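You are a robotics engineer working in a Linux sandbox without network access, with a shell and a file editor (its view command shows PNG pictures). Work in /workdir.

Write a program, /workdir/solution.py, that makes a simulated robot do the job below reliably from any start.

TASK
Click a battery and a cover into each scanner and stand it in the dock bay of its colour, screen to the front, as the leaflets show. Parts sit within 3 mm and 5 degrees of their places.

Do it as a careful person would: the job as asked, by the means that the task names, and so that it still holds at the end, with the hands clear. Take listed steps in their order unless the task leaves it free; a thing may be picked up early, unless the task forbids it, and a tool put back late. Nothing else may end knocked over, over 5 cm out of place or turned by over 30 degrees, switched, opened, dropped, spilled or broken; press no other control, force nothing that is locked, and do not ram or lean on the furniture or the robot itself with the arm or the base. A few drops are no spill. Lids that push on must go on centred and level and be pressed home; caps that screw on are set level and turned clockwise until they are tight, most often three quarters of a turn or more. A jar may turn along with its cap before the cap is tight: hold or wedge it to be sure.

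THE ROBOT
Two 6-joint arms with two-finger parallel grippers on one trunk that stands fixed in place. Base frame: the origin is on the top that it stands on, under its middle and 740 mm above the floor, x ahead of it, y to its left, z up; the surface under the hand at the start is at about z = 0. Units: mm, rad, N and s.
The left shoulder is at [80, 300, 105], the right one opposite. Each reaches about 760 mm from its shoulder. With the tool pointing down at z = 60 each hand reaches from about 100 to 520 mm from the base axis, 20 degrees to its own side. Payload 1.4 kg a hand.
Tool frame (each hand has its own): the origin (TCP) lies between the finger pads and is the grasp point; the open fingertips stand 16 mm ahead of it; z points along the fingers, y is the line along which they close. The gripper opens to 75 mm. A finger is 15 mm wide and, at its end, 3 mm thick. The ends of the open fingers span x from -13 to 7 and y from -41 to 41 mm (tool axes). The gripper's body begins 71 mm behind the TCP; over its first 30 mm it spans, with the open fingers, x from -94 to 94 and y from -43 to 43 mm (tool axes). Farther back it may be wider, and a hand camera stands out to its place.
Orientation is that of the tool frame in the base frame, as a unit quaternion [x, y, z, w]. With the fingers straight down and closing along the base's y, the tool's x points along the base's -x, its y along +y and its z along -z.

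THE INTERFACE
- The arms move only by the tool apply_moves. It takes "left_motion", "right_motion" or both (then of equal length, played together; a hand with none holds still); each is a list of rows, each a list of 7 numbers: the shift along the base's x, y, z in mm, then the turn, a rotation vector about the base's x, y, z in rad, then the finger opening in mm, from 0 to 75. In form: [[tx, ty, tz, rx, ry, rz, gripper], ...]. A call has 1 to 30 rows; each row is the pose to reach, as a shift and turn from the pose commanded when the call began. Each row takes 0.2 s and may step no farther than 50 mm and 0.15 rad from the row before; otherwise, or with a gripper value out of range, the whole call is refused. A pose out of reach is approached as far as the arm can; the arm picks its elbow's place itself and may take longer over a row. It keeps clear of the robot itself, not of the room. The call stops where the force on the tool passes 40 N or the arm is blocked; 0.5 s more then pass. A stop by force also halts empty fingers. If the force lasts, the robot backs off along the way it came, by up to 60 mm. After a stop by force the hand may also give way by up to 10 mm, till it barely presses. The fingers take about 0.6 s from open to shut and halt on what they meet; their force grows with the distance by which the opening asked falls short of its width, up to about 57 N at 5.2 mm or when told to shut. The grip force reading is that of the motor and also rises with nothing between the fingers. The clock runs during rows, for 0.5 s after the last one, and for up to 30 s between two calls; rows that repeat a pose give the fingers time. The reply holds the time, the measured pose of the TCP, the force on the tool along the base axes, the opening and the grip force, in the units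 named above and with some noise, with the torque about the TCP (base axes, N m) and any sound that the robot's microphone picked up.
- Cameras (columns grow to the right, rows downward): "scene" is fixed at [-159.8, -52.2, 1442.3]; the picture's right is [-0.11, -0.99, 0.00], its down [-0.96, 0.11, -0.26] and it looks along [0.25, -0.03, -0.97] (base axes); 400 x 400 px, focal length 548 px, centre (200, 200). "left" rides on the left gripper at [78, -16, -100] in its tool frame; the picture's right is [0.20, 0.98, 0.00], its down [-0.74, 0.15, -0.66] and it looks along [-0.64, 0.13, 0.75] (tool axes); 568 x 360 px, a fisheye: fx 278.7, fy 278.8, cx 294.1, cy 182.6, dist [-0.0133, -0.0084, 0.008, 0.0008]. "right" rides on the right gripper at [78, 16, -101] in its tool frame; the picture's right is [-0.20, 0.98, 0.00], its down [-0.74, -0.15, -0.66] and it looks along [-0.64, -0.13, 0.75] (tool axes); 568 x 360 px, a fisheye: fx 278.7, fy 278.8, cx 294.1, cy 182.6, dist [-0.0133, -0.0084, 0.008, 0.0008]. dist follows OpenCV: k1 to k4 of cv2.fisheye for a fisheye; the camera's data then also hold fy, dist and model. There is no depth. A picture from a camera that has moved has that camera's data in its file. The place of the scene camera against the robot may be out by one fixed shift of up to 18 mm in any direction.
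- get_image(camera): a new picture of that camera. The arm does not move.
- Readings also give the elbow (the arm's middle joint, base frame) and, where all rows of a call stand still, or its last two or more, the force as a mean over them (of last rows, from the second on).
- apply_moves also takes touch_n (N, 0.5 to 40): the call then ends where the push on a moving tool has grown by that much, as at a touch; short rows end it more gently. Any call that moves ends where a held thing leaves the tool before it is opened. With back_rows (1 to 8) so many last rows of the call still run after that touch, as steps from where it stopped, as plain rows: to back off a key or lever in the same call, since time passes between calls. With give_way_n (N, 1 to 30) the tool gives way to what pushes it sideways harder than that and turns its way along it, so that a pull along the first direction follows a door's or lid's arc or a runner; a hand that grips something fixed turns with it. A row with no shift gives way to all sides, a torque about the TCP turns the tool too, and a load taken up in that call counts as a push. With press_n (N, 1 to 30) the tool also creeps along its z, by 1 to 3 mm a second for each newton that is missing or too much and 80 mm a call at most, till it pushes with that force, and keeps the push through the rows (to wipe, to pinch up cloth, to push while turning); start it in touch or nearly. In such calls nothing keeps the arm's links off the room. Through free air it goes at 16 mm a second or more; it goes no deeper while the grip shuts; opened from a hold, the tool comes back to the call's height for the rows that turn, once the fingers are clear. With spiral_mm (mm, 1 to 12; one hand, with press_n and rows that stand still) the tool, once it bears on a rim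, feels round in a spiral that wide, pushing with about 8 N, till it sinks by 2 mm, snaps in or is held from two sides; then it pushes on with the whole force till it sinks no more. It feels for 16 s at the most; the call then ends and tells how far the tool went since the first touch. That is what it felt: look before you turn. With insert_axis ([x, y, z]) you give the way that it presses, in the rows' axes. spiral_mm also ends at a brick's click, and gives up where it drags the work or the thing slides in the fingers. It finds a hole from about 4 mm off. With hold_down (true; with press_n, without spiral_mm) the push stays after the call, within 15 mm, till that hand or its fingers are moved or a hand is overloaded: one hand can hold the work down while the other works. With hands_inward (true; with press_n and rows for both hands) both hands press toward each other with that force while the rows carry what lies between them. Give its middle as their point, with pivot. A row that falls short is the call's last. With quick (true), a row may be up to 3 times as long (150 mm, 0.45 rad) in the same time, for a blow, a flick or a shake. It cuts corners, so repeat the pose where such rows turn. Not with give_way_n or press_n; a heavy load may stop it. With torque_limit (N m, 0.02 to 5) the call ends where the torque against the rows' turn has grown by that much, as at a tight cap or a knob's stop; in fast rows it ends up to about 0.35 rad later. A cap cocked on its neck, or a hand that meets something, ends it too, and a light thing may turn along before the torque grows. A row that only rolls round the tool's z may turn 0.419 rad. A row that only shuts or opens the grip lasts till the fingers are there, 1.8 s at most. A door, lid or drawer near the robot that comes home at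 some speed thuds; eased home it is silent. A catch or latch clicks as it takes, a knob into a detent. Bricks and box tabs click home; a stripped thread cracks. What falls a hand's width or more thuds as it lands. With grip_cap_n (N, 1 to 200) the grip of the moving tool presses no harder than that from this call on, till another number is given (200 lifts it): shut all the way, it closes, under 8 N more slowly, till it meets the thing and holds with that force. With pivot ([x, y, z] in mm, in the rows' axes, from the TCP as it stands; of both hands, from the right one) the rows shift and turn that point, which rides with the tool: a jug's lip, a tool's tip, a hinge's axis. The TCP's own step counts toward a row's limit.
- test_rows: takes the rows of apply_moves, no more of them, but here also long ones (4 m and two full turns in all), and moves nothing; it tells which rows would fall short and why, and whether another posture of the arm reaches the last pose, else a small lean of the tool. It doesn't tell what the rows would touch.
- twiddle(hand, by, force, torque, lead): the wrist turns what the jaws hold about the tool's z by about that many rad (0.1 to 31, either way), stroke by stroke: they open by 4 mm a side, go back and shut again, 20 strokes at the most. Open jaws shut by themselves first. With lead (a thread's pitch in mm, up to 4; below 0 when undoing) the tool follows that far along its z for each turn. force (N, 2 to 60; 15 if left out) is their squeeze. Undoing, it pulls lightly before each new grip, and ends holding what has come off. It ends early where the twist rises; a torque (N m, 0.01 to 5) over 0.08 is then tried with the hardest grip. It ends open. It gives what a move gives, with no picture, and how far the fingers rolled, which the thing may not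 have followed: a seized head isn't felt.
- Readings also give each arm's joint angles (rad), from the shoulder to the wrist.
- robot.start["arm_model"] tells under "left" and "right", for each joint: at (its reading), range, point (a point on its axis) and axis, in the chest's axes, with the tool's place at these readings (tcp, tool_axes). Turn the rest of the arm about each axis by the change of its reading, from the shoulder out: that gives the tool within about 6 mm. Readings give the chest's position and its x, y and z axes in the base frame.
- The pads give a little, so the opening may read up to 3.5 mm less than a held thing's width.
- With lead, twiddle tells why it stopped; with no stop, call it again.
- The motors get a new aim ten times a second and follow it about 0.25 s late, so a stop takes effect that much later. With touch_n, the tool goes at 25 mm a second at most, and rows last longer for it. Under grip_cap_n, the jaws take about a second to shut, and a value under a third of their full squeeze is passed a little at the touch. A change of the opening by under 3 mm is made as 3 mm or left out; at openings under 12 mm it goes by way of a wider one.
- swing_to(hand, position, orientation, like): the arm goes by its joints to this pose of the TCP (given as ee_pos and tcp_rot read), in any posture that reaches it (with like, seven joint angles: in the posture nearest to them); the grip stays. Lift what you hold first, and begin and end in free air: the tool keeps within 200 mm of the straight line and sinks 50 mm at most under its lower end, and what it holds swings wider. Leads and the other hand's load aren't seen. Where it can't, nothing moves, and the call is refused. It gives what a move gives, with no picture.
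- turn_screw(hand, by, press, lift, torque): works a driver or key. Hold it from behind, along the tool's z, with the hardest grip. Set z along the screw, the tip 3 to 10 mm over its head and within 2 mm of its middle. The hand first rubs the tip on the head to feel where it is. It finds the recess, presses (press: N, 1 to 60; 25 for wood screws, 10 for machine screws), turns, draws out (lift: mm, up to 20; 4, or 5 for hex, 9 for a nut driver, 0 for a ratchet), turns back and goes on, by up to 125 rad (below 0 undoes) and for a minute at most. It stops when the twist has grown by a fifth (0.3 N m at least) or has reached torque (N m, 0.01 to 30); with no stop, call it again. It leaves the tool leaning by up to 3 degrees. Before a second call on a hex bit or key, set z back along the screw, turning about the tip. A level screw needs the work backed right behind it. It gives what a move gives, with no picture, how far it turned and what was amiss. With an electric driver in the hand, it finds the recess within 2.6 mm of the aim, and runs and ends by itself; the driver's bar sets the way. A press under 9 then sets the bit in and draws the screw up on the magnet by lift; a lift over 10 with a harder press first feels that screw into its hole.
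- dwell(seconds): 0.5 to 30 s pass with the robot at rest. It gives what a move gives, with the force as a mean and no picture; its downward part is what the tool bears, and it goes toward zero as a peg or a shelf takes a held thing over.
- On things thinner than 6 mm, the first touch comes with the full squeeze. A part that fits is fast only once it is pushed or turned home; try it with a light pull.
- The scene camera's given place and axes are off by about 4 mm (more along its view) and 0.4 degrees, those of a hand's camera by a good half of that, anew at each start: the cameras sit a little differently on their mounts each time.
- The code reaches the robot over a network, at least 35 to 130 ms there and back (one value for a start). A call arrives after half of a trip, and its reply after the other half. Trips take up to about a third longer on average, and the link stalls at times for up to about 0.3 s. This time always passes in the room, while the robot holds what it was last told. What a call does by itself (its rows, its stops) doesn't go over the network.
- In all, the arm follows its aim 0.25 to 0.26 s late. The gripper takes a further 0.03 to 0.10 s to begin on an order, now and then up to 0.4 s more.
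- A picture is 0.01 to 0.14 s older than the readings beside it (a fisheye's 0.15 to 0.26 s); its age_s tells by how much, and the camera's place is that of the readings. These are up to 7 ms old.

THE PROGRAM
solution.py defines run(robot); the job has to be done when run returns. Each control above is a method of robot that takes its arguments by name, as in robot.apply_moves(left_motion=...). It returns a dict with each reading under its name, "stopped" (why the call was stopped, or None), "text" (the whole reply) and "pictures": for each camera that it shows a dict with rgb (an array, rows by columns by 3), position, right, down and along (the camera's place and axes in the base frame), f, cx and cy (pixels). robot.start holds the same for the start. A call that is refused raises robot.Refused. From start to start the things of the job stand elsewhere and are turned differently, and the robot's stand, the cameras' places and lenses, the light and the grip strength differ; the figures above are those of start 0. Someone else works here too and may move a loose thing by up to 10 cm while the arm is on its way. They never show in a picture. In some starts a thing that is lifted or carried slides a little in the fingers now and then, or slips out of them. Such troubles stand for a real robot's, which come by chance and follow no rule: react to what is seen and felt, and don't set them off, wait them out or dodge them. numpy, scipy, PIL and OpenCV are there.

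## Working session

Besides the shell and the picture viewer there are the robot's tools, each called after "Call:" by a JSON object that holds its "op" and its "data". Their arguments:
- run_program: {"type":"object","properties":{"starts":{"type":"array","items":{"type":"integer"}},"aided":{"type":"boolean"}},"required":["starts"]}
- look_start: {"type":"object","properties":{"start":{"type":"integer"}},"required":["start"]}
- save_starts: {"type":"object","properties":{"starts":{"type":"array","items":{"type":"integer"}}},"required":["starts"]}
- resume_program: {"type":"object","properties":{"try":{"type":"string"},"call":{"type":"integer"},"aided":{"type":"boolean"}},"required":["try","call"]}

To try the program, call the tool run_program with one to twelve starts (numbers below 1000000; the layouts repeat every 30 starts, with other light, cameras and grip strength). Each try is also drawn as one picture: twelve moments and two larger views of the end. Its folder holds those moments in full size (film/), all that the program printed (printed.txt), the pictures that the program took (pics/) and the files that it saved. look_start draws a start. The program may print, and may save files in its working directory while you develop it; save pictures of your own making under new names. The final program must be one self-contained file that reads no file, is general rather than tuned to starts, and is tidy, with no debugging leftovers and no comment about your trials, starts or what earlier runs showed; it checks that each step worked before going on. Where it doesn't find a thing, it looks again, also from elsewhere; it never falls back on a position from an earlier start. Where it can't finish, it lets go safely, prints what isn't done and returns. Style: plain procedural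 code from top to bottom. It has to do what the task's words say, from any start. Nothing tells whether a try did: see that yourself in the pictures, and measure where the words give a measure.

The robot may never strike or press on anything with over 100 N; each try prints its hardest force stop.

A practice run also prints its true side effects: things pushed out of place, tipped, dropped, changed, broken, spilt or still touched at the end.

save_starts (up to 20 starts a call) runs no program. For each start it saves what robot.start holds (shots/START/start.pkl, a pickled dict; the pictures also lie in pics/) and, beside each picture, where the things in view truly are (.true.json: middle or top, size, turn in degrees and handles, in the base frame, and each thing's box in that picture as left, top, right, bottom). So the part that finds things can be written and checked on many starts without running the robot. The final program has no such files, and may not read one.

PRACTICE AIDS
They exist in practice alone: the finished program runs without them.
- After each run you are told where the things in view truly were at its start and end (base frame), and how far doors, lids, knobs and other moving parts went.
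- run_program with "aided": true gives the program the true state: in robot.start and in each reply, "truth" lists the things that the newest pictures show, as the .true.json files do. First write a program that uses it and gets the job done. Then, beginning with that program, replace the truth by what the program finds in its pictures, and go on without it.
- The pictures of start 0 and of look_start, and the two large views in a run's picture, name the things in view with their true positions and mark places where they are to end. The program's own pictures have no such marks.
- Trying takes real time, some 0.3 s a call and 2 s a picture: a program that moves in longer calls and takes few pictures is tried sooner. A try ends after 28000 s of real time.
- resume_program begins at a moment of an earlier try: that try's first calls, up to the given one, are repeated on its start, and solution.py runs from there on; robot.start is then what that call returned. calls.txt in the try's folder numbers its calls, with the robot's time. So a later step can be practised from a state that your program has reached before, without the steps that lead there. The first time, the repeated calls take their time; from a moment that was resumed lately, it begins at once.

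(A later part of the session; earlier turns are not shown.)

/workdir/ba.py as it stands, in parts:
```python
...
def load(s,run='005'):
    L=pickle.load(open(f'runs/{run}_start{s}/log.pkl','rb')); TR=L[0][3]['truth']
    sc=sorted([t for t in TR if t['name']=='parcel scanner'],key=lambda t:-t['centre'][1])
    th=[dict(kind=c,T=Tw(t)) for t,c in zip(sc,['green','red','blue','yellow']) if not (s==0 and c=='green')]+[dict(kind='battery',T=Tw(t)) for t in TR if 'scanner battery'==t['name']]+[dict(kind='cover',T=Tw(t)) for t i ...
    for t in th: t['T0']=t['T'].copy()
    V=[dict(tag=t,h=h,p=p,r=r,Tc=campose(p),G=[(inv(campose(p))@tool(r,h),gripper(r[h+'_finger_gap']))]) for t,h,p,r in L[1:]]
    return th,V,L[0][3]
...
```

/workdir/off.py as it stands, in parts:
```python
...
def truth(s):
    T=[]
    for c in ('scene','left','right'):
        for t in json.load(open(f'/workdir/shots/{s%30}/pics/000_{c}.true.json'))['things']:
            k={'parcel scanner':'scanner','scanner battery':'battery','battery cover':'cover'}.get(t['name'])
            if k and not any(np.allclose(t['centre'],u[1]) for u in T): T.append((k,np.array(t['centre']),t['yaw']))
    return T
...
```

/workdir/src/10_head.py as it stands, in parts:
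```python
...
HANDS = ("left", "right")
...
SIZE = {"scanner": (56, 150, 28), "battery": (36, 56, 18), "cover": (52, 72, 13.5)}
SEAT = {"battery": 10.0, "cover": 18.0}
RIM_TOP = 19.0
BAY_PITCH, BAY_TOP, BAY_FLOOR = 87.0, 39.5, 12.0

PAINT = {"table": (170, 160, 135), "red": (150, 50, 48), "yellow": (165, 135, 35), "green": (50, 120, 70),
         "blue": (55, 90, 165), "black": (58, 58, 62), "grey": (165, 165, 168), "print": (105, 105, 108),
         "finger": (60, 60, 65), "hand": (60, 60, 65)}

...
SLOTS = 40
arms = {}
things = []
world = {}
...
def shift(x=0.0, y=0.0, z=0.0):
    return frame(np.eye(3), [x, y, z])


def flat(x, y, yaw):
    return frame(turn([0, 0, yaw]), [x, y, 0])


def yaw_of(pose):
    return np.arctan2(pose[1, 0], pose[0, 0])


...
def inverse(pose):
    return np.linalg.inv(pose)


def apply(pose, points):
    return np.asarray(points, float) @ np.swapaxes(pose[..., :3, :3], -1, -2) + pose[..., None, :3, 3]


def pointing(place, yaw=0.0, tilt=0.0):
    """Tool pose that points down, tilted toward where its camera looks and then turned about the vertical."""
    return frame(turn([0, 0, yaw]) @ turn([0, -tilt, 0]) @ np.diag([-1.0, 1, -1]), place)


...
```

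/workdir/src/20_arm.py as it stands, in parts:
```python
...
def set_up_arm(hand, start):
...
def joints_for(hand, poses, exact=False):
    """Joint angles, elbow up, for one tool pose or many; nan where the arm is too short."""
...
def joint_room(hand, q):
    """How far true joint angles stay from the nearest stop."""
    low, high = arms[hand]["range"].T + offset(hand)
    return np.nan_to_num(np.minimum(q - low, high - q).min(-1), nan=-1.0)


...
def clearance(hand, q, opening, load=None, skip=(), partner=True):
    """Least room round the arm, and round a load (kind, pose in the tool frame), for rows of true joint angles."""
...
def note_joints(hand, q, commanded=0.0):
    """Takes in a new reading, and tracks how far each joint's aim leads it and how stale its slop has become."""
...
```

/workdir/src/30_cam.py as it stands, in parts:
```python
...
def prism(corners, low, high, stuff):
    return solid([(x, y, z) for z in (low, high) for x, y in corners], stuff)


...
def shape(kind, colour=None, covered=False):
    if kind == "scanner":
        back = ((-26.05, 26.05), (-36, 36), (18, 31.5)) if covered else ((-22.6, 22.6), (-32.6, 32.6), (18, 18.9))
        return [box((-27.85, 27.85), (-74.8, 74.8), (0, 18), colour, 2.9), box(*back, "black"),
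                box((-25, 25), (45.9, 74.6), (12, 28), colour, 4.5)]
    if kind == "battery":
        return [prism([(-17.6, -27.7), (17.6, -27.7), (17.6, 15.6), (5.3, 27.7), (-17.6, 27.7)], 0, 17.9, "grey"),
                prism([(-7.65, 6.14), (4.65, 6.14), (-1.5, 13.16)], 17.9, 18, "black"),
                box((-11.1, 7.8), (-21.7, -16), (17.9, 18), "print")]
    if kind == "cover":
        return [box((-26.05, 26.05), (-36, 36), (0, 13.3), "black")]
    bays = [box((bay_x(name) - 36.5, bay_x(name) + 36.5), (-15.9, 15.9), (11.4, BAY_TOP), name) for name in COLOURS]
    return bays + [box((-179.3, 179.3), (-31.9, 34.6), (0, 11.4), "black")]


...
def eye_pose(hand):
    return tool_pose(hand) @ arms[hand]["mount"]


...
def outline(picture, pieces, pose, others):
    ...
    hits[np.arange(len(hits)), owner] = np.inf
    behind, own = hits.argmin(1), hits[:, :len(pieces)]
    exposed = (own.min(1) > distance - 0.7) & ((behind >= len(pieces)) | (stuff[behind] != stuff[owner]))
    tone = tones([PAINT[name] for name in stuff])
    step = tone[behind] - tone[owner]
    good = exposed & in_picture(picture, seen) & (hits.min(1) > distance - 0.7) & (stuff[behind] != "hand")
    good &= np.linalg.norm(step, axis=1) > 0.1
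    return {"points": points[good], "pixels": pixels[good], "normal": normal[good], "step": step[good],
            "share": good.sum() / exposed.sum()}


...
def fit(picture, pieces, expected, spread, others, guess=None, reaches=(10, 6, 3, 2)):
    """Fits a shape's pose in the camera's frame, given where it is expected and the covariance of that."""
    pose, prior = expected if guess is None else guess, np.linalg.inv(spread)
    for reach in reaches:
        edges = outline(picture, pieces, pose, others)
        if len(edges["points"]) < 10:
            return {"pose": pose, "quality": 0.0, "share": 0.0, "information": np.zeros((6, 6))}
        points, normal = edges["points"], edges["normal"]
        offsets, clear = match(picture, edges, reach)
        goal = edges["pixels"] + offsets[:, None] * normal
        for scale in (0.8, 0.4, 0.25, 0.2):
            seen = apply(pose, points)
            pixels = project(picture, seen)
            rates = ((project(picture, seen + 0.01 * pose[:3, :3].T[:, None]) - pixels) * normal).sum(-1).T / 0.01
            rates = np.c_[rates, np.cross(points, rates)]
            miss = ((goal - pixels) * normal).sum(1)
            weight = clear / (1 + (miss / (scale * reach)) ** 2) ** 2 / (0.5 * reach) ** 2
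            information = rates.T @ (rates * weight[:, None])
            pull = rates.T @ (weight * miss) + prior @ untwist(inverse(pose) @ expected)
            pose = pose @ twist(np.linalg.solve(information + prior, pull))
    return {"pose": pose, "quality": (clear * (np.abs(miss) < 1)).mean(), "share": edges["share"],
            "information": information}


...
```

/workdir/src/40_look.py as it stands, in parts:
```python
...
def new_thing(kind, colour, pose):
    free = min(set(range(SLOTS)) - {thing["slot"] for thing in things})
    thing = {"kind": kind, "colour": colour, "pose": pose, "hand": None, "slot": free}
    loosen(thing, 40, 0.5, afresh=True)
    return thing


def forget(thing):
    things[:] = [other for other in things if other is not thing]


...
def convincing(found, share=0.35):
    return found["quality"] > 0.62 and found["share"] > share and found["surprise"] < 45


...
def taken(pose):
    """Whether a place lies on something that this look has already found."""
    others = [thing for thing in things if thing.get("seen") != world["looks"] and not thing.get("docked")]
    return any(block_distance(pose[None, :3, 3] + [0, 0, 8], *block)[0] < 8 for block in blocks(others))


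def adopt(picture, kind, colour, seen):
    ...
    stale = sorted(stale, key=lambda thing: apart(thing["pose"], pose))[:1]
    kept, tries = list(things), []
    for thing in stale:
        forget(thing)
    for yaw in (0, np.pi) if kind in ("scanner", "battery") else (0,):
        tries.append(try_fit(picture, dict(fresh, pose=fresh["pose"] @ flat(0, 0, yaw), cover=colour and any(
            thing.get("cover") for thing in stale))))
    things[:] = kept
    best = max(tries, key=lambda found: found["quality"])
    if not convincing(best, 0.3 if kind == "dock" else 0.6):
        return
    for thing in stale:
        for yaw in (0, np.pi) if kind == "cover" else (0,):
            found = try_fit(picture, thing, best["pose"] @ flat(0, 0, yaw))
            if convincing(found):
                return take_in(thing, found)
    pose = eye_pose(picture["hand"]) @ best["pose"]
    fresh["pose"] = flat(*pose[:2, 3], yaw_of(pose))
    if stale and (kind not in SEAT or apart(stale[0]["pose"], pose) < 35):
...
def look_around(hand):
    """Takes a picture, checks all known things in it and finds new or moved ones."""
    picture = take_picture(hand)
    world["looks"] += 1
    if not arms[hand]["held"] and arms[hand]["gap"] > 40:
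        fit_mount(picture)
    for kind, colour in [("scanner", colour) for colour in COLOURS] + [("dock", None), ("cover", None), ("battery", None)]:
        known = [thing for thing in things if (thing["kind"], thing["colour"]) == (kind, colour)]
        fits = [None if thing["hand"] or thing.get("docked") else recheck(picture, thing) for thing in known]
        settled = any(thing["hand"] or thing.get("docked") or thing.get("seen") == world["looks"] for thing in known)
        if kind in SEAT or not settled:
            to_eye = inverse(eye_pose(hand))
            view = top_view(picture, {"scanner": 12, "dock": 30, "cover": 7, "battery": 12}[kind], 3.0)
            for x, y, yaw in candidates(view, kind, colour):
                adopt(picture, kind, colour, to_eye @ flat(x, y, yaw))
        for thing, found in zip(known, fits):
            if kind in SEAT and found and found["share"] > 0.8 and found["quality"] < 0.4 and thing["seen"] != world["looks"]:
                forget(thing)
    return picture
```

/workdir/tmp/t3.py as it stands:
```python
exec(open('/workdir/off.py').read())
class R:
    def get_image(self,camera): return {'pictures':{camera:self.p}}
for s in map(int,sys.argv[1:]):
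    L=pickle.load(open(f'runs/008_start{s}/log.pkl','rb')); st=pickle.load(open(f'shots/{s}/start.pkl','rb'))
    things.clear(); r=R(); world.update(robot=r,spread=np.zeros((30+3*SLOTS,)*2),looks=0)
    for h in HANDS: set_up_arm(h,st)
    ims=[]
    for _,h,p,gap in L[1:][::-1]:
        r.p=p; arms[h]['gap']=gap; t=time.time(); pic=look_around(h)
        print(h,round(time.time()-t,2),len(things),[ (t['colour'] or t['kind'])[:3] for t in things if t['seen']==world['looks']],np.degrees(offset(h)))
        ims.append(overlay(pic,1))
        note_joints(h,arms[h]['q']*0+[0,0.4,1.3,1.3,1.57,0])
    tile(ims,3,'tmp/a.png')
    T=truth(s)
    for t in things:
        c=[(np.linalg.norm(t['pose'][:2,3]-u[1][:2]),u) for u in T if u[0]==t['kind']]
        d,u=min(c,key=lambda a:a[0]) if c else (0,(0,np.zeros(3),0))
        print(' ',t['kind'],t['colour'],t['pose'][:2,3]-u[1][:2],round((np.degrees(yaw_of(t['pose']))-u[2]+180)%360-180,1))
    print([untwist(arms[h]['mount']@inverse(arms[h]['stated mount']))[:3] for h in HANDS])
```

```bash
cd /workdir && sed -e "s/for _,h,p,gap in L\[1:\]\[::-1\]:/for _,h,p,gap in [l for l in L[1:][::-1] if l[1]=='left']+[l for l in L[1:][::-1] if l[1]=='right']:/" tmp/t3.py > tmp/t3b.py; python3 tmp/t3b.py 1 | cut -c1-120
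```

```text
left 1.17 4 ['doc', 'bat', 'bat', 'bat'] [ 0.01  0.03 -0.11 -0.52  1.67 -0.57]
left 1.17 8 ['doc', 'bat', 'red', 'gre', 'blu', 'bat'] [-0.05 -0.29 -0.07 -0.28  2.14 -0.55]
left 0.97 8 ['bat', 'bat', 'gre', 'bat'] [-0.04 -0.04 -0.28 -0.67  1.8   0.8 ]
left 0.75 8 [] [ 0.09 -0.04 -0.16 -0.51  1.91  0.62]
left 0.65 8 ['doc', 'bat', 'bat'] [ 0.11 -0.2  -0.27 -0.18  1.52  0.65]
right 1.27 10 ['doc', 'bat', 'cov', 'cov'] [ 0.22  0.16  0.27  2.25  1.75 -1.15]
right 0.68 10 ['doc', 'red', 'gre', 'blu'] [ 0.74 -0.71  0.2   2.83  2.33  0.42]
right 0.74 11 ['doc', 'red', 'blu', 'cov', 'yel'] [ 0.84 -0.17  0.16  2.25  2.06  0.78]
right 0.8 12 ['cov', 'cov', 'yel', 'cov'] [ 0.99 -0.81  0.12  3.16  1.39  0.71]
right 0.64 13 ['cov', 'cov', 'cov', 'cov'] [ 1.11 -0.74  0.13  2.8   1.76  0.52]
right 0.95 13 ['doc', 'cov', 'cov', 'cov'] [ 1.27 -0.79  0.07  3.38  1.87  0.89]
  dock None [ 405.04 -113.12] -90.1
  battery None [ 2.74 -0.69] -0.0
  battery None [ 2.87 -0.9 ] -0.5
  battery None [ -74.96 -198.03] 21.0
  scanner red [ 1.06 -0.65] 0.1
  scanner green [ 2.22 -0.09] -0.3
  scanner blue [ 1.57 -0.6 ] -0.5
  battery None [ 1.34 -0.11] -0.9
  cover None [ 1.7  -0.85] 179.7
  cover None [ 0.72 -0.29] 179.7
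  scanner yellow [ 1.05 -0.47] 0.2
  cover None [ 0.66 -0.63] 179.9
  cover None [ 0.82 -0.7 ] 179.7
[array([ 2.7 ,  0.04, -0.23]), array([ 3.2 , -0.59, -0.61])]
```

View /workdir/tmp/a.png

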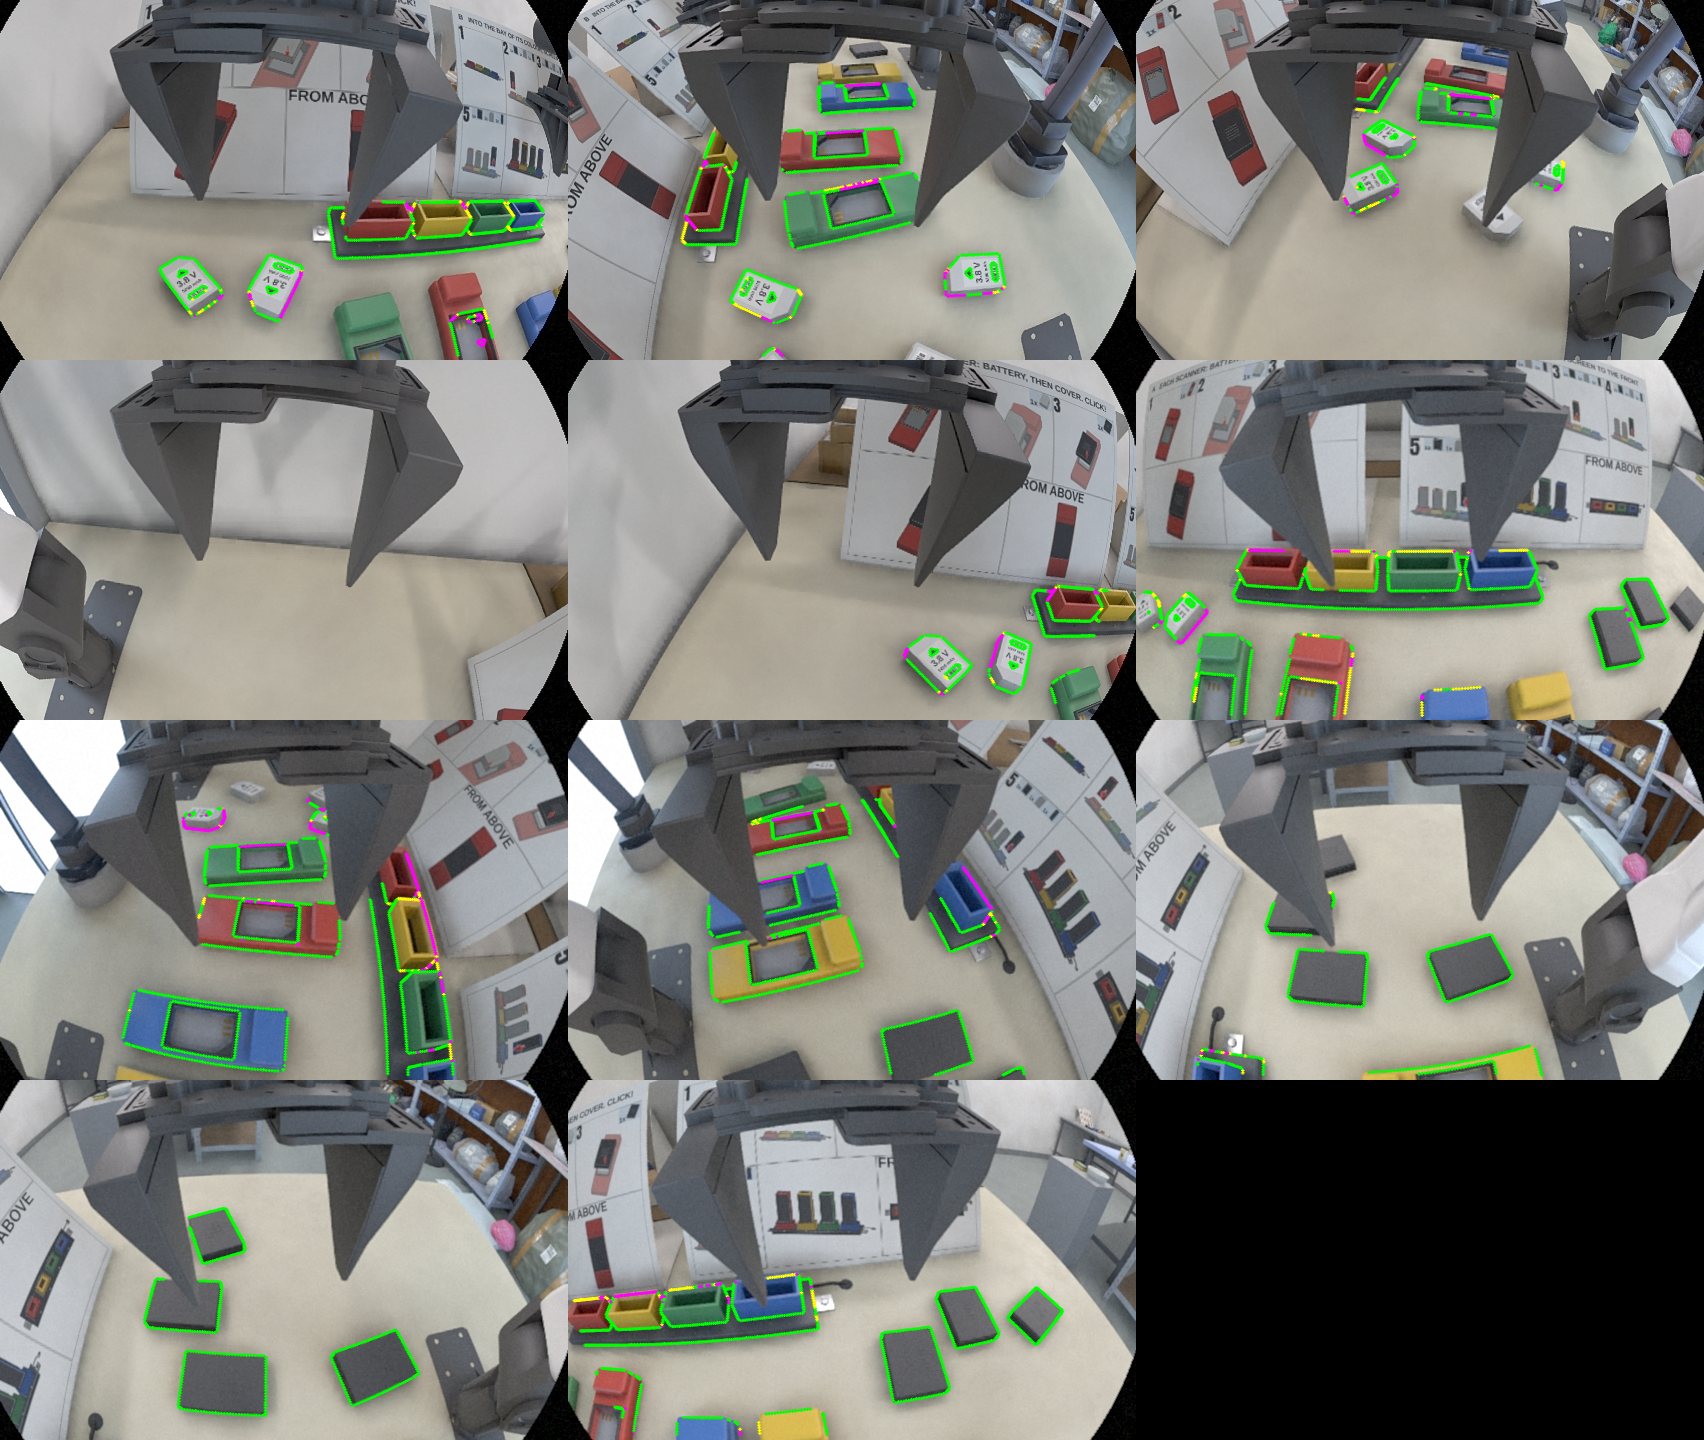

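```bash
cd /workdir && python3 - <<'E'
p='/workdir/src/30_cam.py'; s=open(p).read()
s=s.replace('''        return [prism([(-17.6, -27.7), (17.6, -27.7), (17.6, 15.6), (5.3, 27.7), (-17.6, 27.7)], 0, 17.9, "grey"),
''','''        corners = [(-17.6, -27.7), (17.6, -27.7), (17.6, 15.6), (5.3, 27.7), (-17.6, 27.7)]
        return [prism(corners, 17.7, 17.9, "grey"), prism(corners, 0, 17.7, "shade"),
''')
s=s.replace('''            "share": good.sum() / exposed.sum()}''','''            "owner": owner[good], "share": good.sum() / exposed.sum()}''')
s=s.replace('''    return {"pose": pose, "quality": (clear * (np.abs(miss) < 1)).mean(), "share": edges["share"],
            "information": information}''','''    votes = np.minimum(1, 20 / np.bincount(edges["owner"])[edges["owner"]])
    return {"pose": pose, "quality": np.average(clear * (np.abs(miss) < 1), weights=votes), "share": edges["share"],
            "information": information}''')
open(p,'w').write(s)
p='/workdir/src/10_head.py'; s=open(p).read()
s=s.replace('"print": (105, 105, 108),\n         "finger"','"shade": (130, 130, 130),\n         "print": (105, 105, 108), "finger"')
open(p,'w').write(s)
p='/workdir/src/40_look.py'; s=open(p).read()
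s=s.replace('''            if kind in SEAT and found and found["share"] > 0.8 and found["quality"] < 0.4 and thing["seen"] != world["looks"]:
                forget(thing)''','''            gone = found and found["share"] > 0.8 and found["quality"] < 0.4
            if kind in SEAT and not thing["hand"] and thing["seen"] != world["looks"] and (gone or taken(thing["pose"])):
                forget(thing)''')
open(p,'w').write(s)
E
cat > tmp/t8.py <<'E'
exec(open('/workdir/off.py').read())
class R:
    def get_image(self,camera): return {'pictures':{camera:self.p}}
_tf=try_fit; LOG=[]
def try_fit(picture,thing,guess=None):
    f=_tf(picture,thing,guess); P=eye_pose(picture['hand'])@f['pose']
    c=[(np.linalg.norm(P[:2,3]-u[1][:2]),abs((np.degrees(yaw_of(P))-u[2]+90*(1+(u[0]!='cover')))%(180*(1+(u[0]!='cover')))-90*(1+(u[0]!='cover')))) for u in T if u[0]==thing['kind']]
    d,a=min(c) if c else (0,0)
    LOG.append((thing['kind'],'ok' if d<8 and a<8 else 'flip' if d<15 and a>160 else 'bad',f['quality'],f['share'],f['surprise'],np.linalg.norm(f['pose'][:3,3]))); return f
for s in (1,2,4,5,7,10):
    L=pickle.load(open(f'runs/008_start{s}/log.pkl','rb')); st=pickle.load(open(f'shots/{s}/start.pkl','rb')); T=truth(s)
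    things.clear(); r=R(); world.update(robot=r,spread=np.zeros((30+3*SLOTS,)*2),looks=0)
    for h in HANDS: set_up_arm(h,st)
    for _,h,p,gap in [l for l in L[1:][::-1] if l[1]=='left']+[l for l in L[1:][::-1] if l[1]=='right']:
        r.p=p; arms[h]['gap']=gap; pic=look_around(h)
        note_joints(h,arms[h]['q']*0+[0,0.4,1.3,1.3,1.57,0])
    print(s,len(things),[ (t['kind'],t['pose'][:2,3]) for t in things if t['kind']!='dock' and min([np.linalg.norm(t['pose'][:2,3]-u[1][:2])+abs((np.degrees(yaw_of(t['pose']))-u[2]+180)%360-180)*(u[0]!='cover') for u in T if u[0]==t['kind']])>8])
for k in ('scanner','battery','cover','dock'):
    for v in ('ok','flip','bad'):
        A=np.array([l[2:] for l in LOG if l[:2]==(k,v) and l[3]>0.35])
        if len(A): print(k,v,len(A),'quality',np.percentile(A[:,0],[0,5,25,50,75,95,100]),'surprise',np.percentile(A[:,2],[50,90,100]))
E
python3 tmp/t8.py
```

```text
1 12 []
2 12 []
4 13 []
5 13 []
7 13 []
10 12 []
scanner ok 121 quality [0.72 0.8  0.87 0.95 1.   1.   1.  ] surprise [ 0.89  4.44 14.99]
scanner flip 25 quality [0.47 0.47 0.61 0.71 0.82 0.88 0.91] surprise [0.28 1.26 2.41]
scanner bad 125 quality [0.03 0.05 0.1  0.17 0.35 0.99 1.  ] surprise [0.14 1.47 5.52]
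battery ok 96 quality [0.55 0.65 0.75 0.78 0.81 0.84 0.85] surprise [0.23 1.59 3.85]
battery flip 29 quality [0.13 0.24 0.3  0.33 0.35 0.39 0.52] surprise [0.07 0.29 0.65]
battery bad 442 quality [0.   0.07 0.12 0.16 0.23 0.37 0.86] surprise [0.07 0.42 6.32]
cover ok 101 quality [0.84 1.   1.   1.   1.   1.   1.  ] surprise [0.29 1.18 4.76]
cover bad 156 quality [0.01 0.07 0.16 0.29 0.43 0.63 1.  ] surprise [0.12 0.3  1.26]
dock ok 53 quality [0.04 0.06 0.83 0.9  0.94 0.96 0.97] surprise [0.98 2.68 7.41]
```

```bash
cd /workdir && python3 - <<'E'
p='/workdir/src/40_look.py'; s=open(p).read()
s=s.replace('''    best = max(tries, key=lambda found: found["quality"])
    if not convincing(best, 0.3 if kind == "dock" else 0.6):
        return''','''    best, *rivals = sorted(tries, key=lambda found: -found["quality"])
    if not convincing(best, 0.3 if kind == "dock" else 0.55) or any(best["quality"] < 0.08 + other["quality"] for other in rivals):
        return''')
open(p,'w').write(s)
E
cat > src/50_plan.py <<'E'
# ---------------------------------------------------------------- choosing grips and places

def grip_for(kind, yaw, tilt, along=0.0):
    """A part's pose in the tool frame when the fingers take it from above, with their lowest corner at TIP_HEIGHT."""
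    tool = pointing([0, 0, 0], yaw, tilt)
    tips = apply(tool, [(6.1, 0, 17), (-7.2, 0, 17)])
    pad = apply(tool, [(-1.5, 0, 12)])[0]
    return inverse(shift(-pad[0], along - pad[1], TIP_HEIGHT[kind] - tips[:, 2].min()) @ tool)


@lru_cache(None)
def grips(kind):
    """Ways to hold a part, the best first: cost, grip, opening for the approach, and whether it serves for fitting."""
    width, length, _ = SIZE[kind]
    found = []
    for yaw in (90, -90, 0, 180) if kind == "battery" else (90, -90):
        across = width if yaw % 180 else length
        for tilt in (0, 12, -12, 24, -24, 35, -35):
            for along in (0, -22, 22) if kind == "scanner" else (0,):
                for spare in (18, 11):
                    cost = abs(tilt) / 12 + abs(along) / 30 + (yaw % 180 == 0) + 1.5 * (spare < 15) + 0.2 * (yaw < 0)
                    found.append({"cost": cost, "grip": grip_for(kind, *np.radians([yaw, tilt]), along),
                                  "opening": across + spare, "width": across, "fits": abs(tilt) <= 12 and yaw % 180 != 0})
    return sorted(found, key=lambda way: way["cost"])


def room_at(hand, tools, opening, skip=(), load=None):
    """For each tool pose, the room round the arm there and a little above it; negative where it is out of reach."""
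    tools = np.reshape(tools, (-1, 4, 4))
    room = np.full(len(tools), 99.0)
    for height in (0, 35):
        q = joints_for(hand, shift(z=height) @ tools)
        room[joint_room(hand, q) < (0.0 if height else 0.05)] = -99
        for some in np.array_split(np.flatnonzero(room > 0), len(room) // 300 + 1):
            if len(some):
                room[some] = np.minimum(room[some], clearance(hand, q[some], opening, load, skip, partner=False))
    return room


def picks(thing, pose=None, hands=HANDS):
    """The hands and grips that can take a thing as it lies, with their cost, the best first."""
    pose, found = thing["pose"] if pose is None else pose, []
    for hand in hands:
        for way in grips(thing["kind"]):
            tool = pose @ inverse(way["grip"])
            room = room_at(hand, tool, way["opening"], [thing])[0]
            if room > 2.5:
                cost = way["cost"] + max(0, 8 - room) / 2 + max(0, 0.2 - joint_room(hand, joints_for(hand, tool))) * 10
                found.append((cost, hand, way))
    return sorted(found, key=lambda pick: pick[0])


E
python3 - <<'E'
p='/workdir/src/10_head.py'; s=open(p).read()
s=s.replace('RIM_TOP = 19.0\n','TIP_HEIGHT = {"scanner": 4.0, "battery": 9.0, "cover": 3.0}\nRIM_TOP = 19.0\n')
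open(p,'w').write(s)
E
cat >> off.py <<'E'
def load_layout(s):
    st=pickle.load(open(f'/workdir/shots/{s}/start.pkl','rb')); things.clear()
    world.update(spread=np.zeros((30+3*SLOTS,)*2),looks=0)
    for h in HANDS: set_up_arm(h,st)
    T=truth(s); sc=sorted([t for t in T if t[0]=='scanner'],key=lambda t:-t[1][1])
    for t,c in zip(sc,('green','red','blue','yellow')): things.append(new_thing('scanner',c,flat(*t[1][:2],np.radians(t[2]))))
    for t in T:
        if t[0]!='scanner': things.append(new_thing(t[0],None,flat(*t[1][:2],np.radians(t[2]))))
    L={tuple(t['centre']) for c in ('scene','left','right') for t in json.load(open(f'/workdir/shots/{s}/pics/000_{c}.true.json'))['things'] if t['name']=='leaflet'}
    m=np.mean(list(L),0); things.append(new_thing('dock',None,flat(411 if m[0]<580 else 465,m[1],-np.pi/2)))
    return st
E
cat > tmp/t9.py <<'E'
exec(open('/workdir/off.py').read())
for s in range(30):
    load_layout(s); out=[]
    for t in things[:-1]:
        P=picks(t)
        if not P or P[0][0]>1.5:
            b=[np.linalg.norm(t['pose'][:2,3]-[60,300*k]) for k in(1,-1)]
            out.append(f"{t['kind'][:3]}({t['pose'][0,3]:.0f},{t['pose'][1,3]:.0f},{np.degrees(yaw_of(t['pose'])):.0f},r{min(b):.0f}):"+(f"{P[0][0]:.1f}" if P else 'NONE'))
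    print(s,len(things),*out)
E
time python3 tmp/t9.py
```

```text
0 13
1 13
2 13 cov(161,-327,-95,r105):NONE bat(455,185,-86,r411):2.4
3 13
4 13
5 13
6 13 sca(304,17,-88,r374):2.1 sca(281,-59,-89,r327):2.3 cov(431,-281,-72,r371):2.0
7 13
8 13 cov(441,-144,-120,r412):2.0
9 13 bat(435,396,-109,r387):2.0
10 13
11 13
12 13
13 13
14 13 bat(145,230,-118,r110):2.3 cov(440,-241,-109,r385):2.0
15 13 cov(350,-246,-112,r295):2.2 cov(379,-377,-108,r328):2.0
16 13
17 13 cov(146,-379,-107,r117):2.0
18 13 cov(429,-414,-66,r386):2.0
19 13
20 13 bat(448,225,-115,r395):1.9 cov(437,-478,-95,r417):2.0
21 13
22 13 cov(186,-316,-87,r127):2.1
23 13 cov(175,-311,-89,r116):2.0 cov(442,-221,-83,r390):2.0
24 12 cov(164,-356,94,r118):2.2
25 13
26 13
27 13 cov(336,-358,-89,r282):1.6
28 13 cov(177,-280,-87,r119):2.0
29 13 bat(171,351,116,r122):2.2 cov(426,-242,-59,r371):2.0
real	0m54.842s
user	0m54.900s
sys	0m0.096s
```

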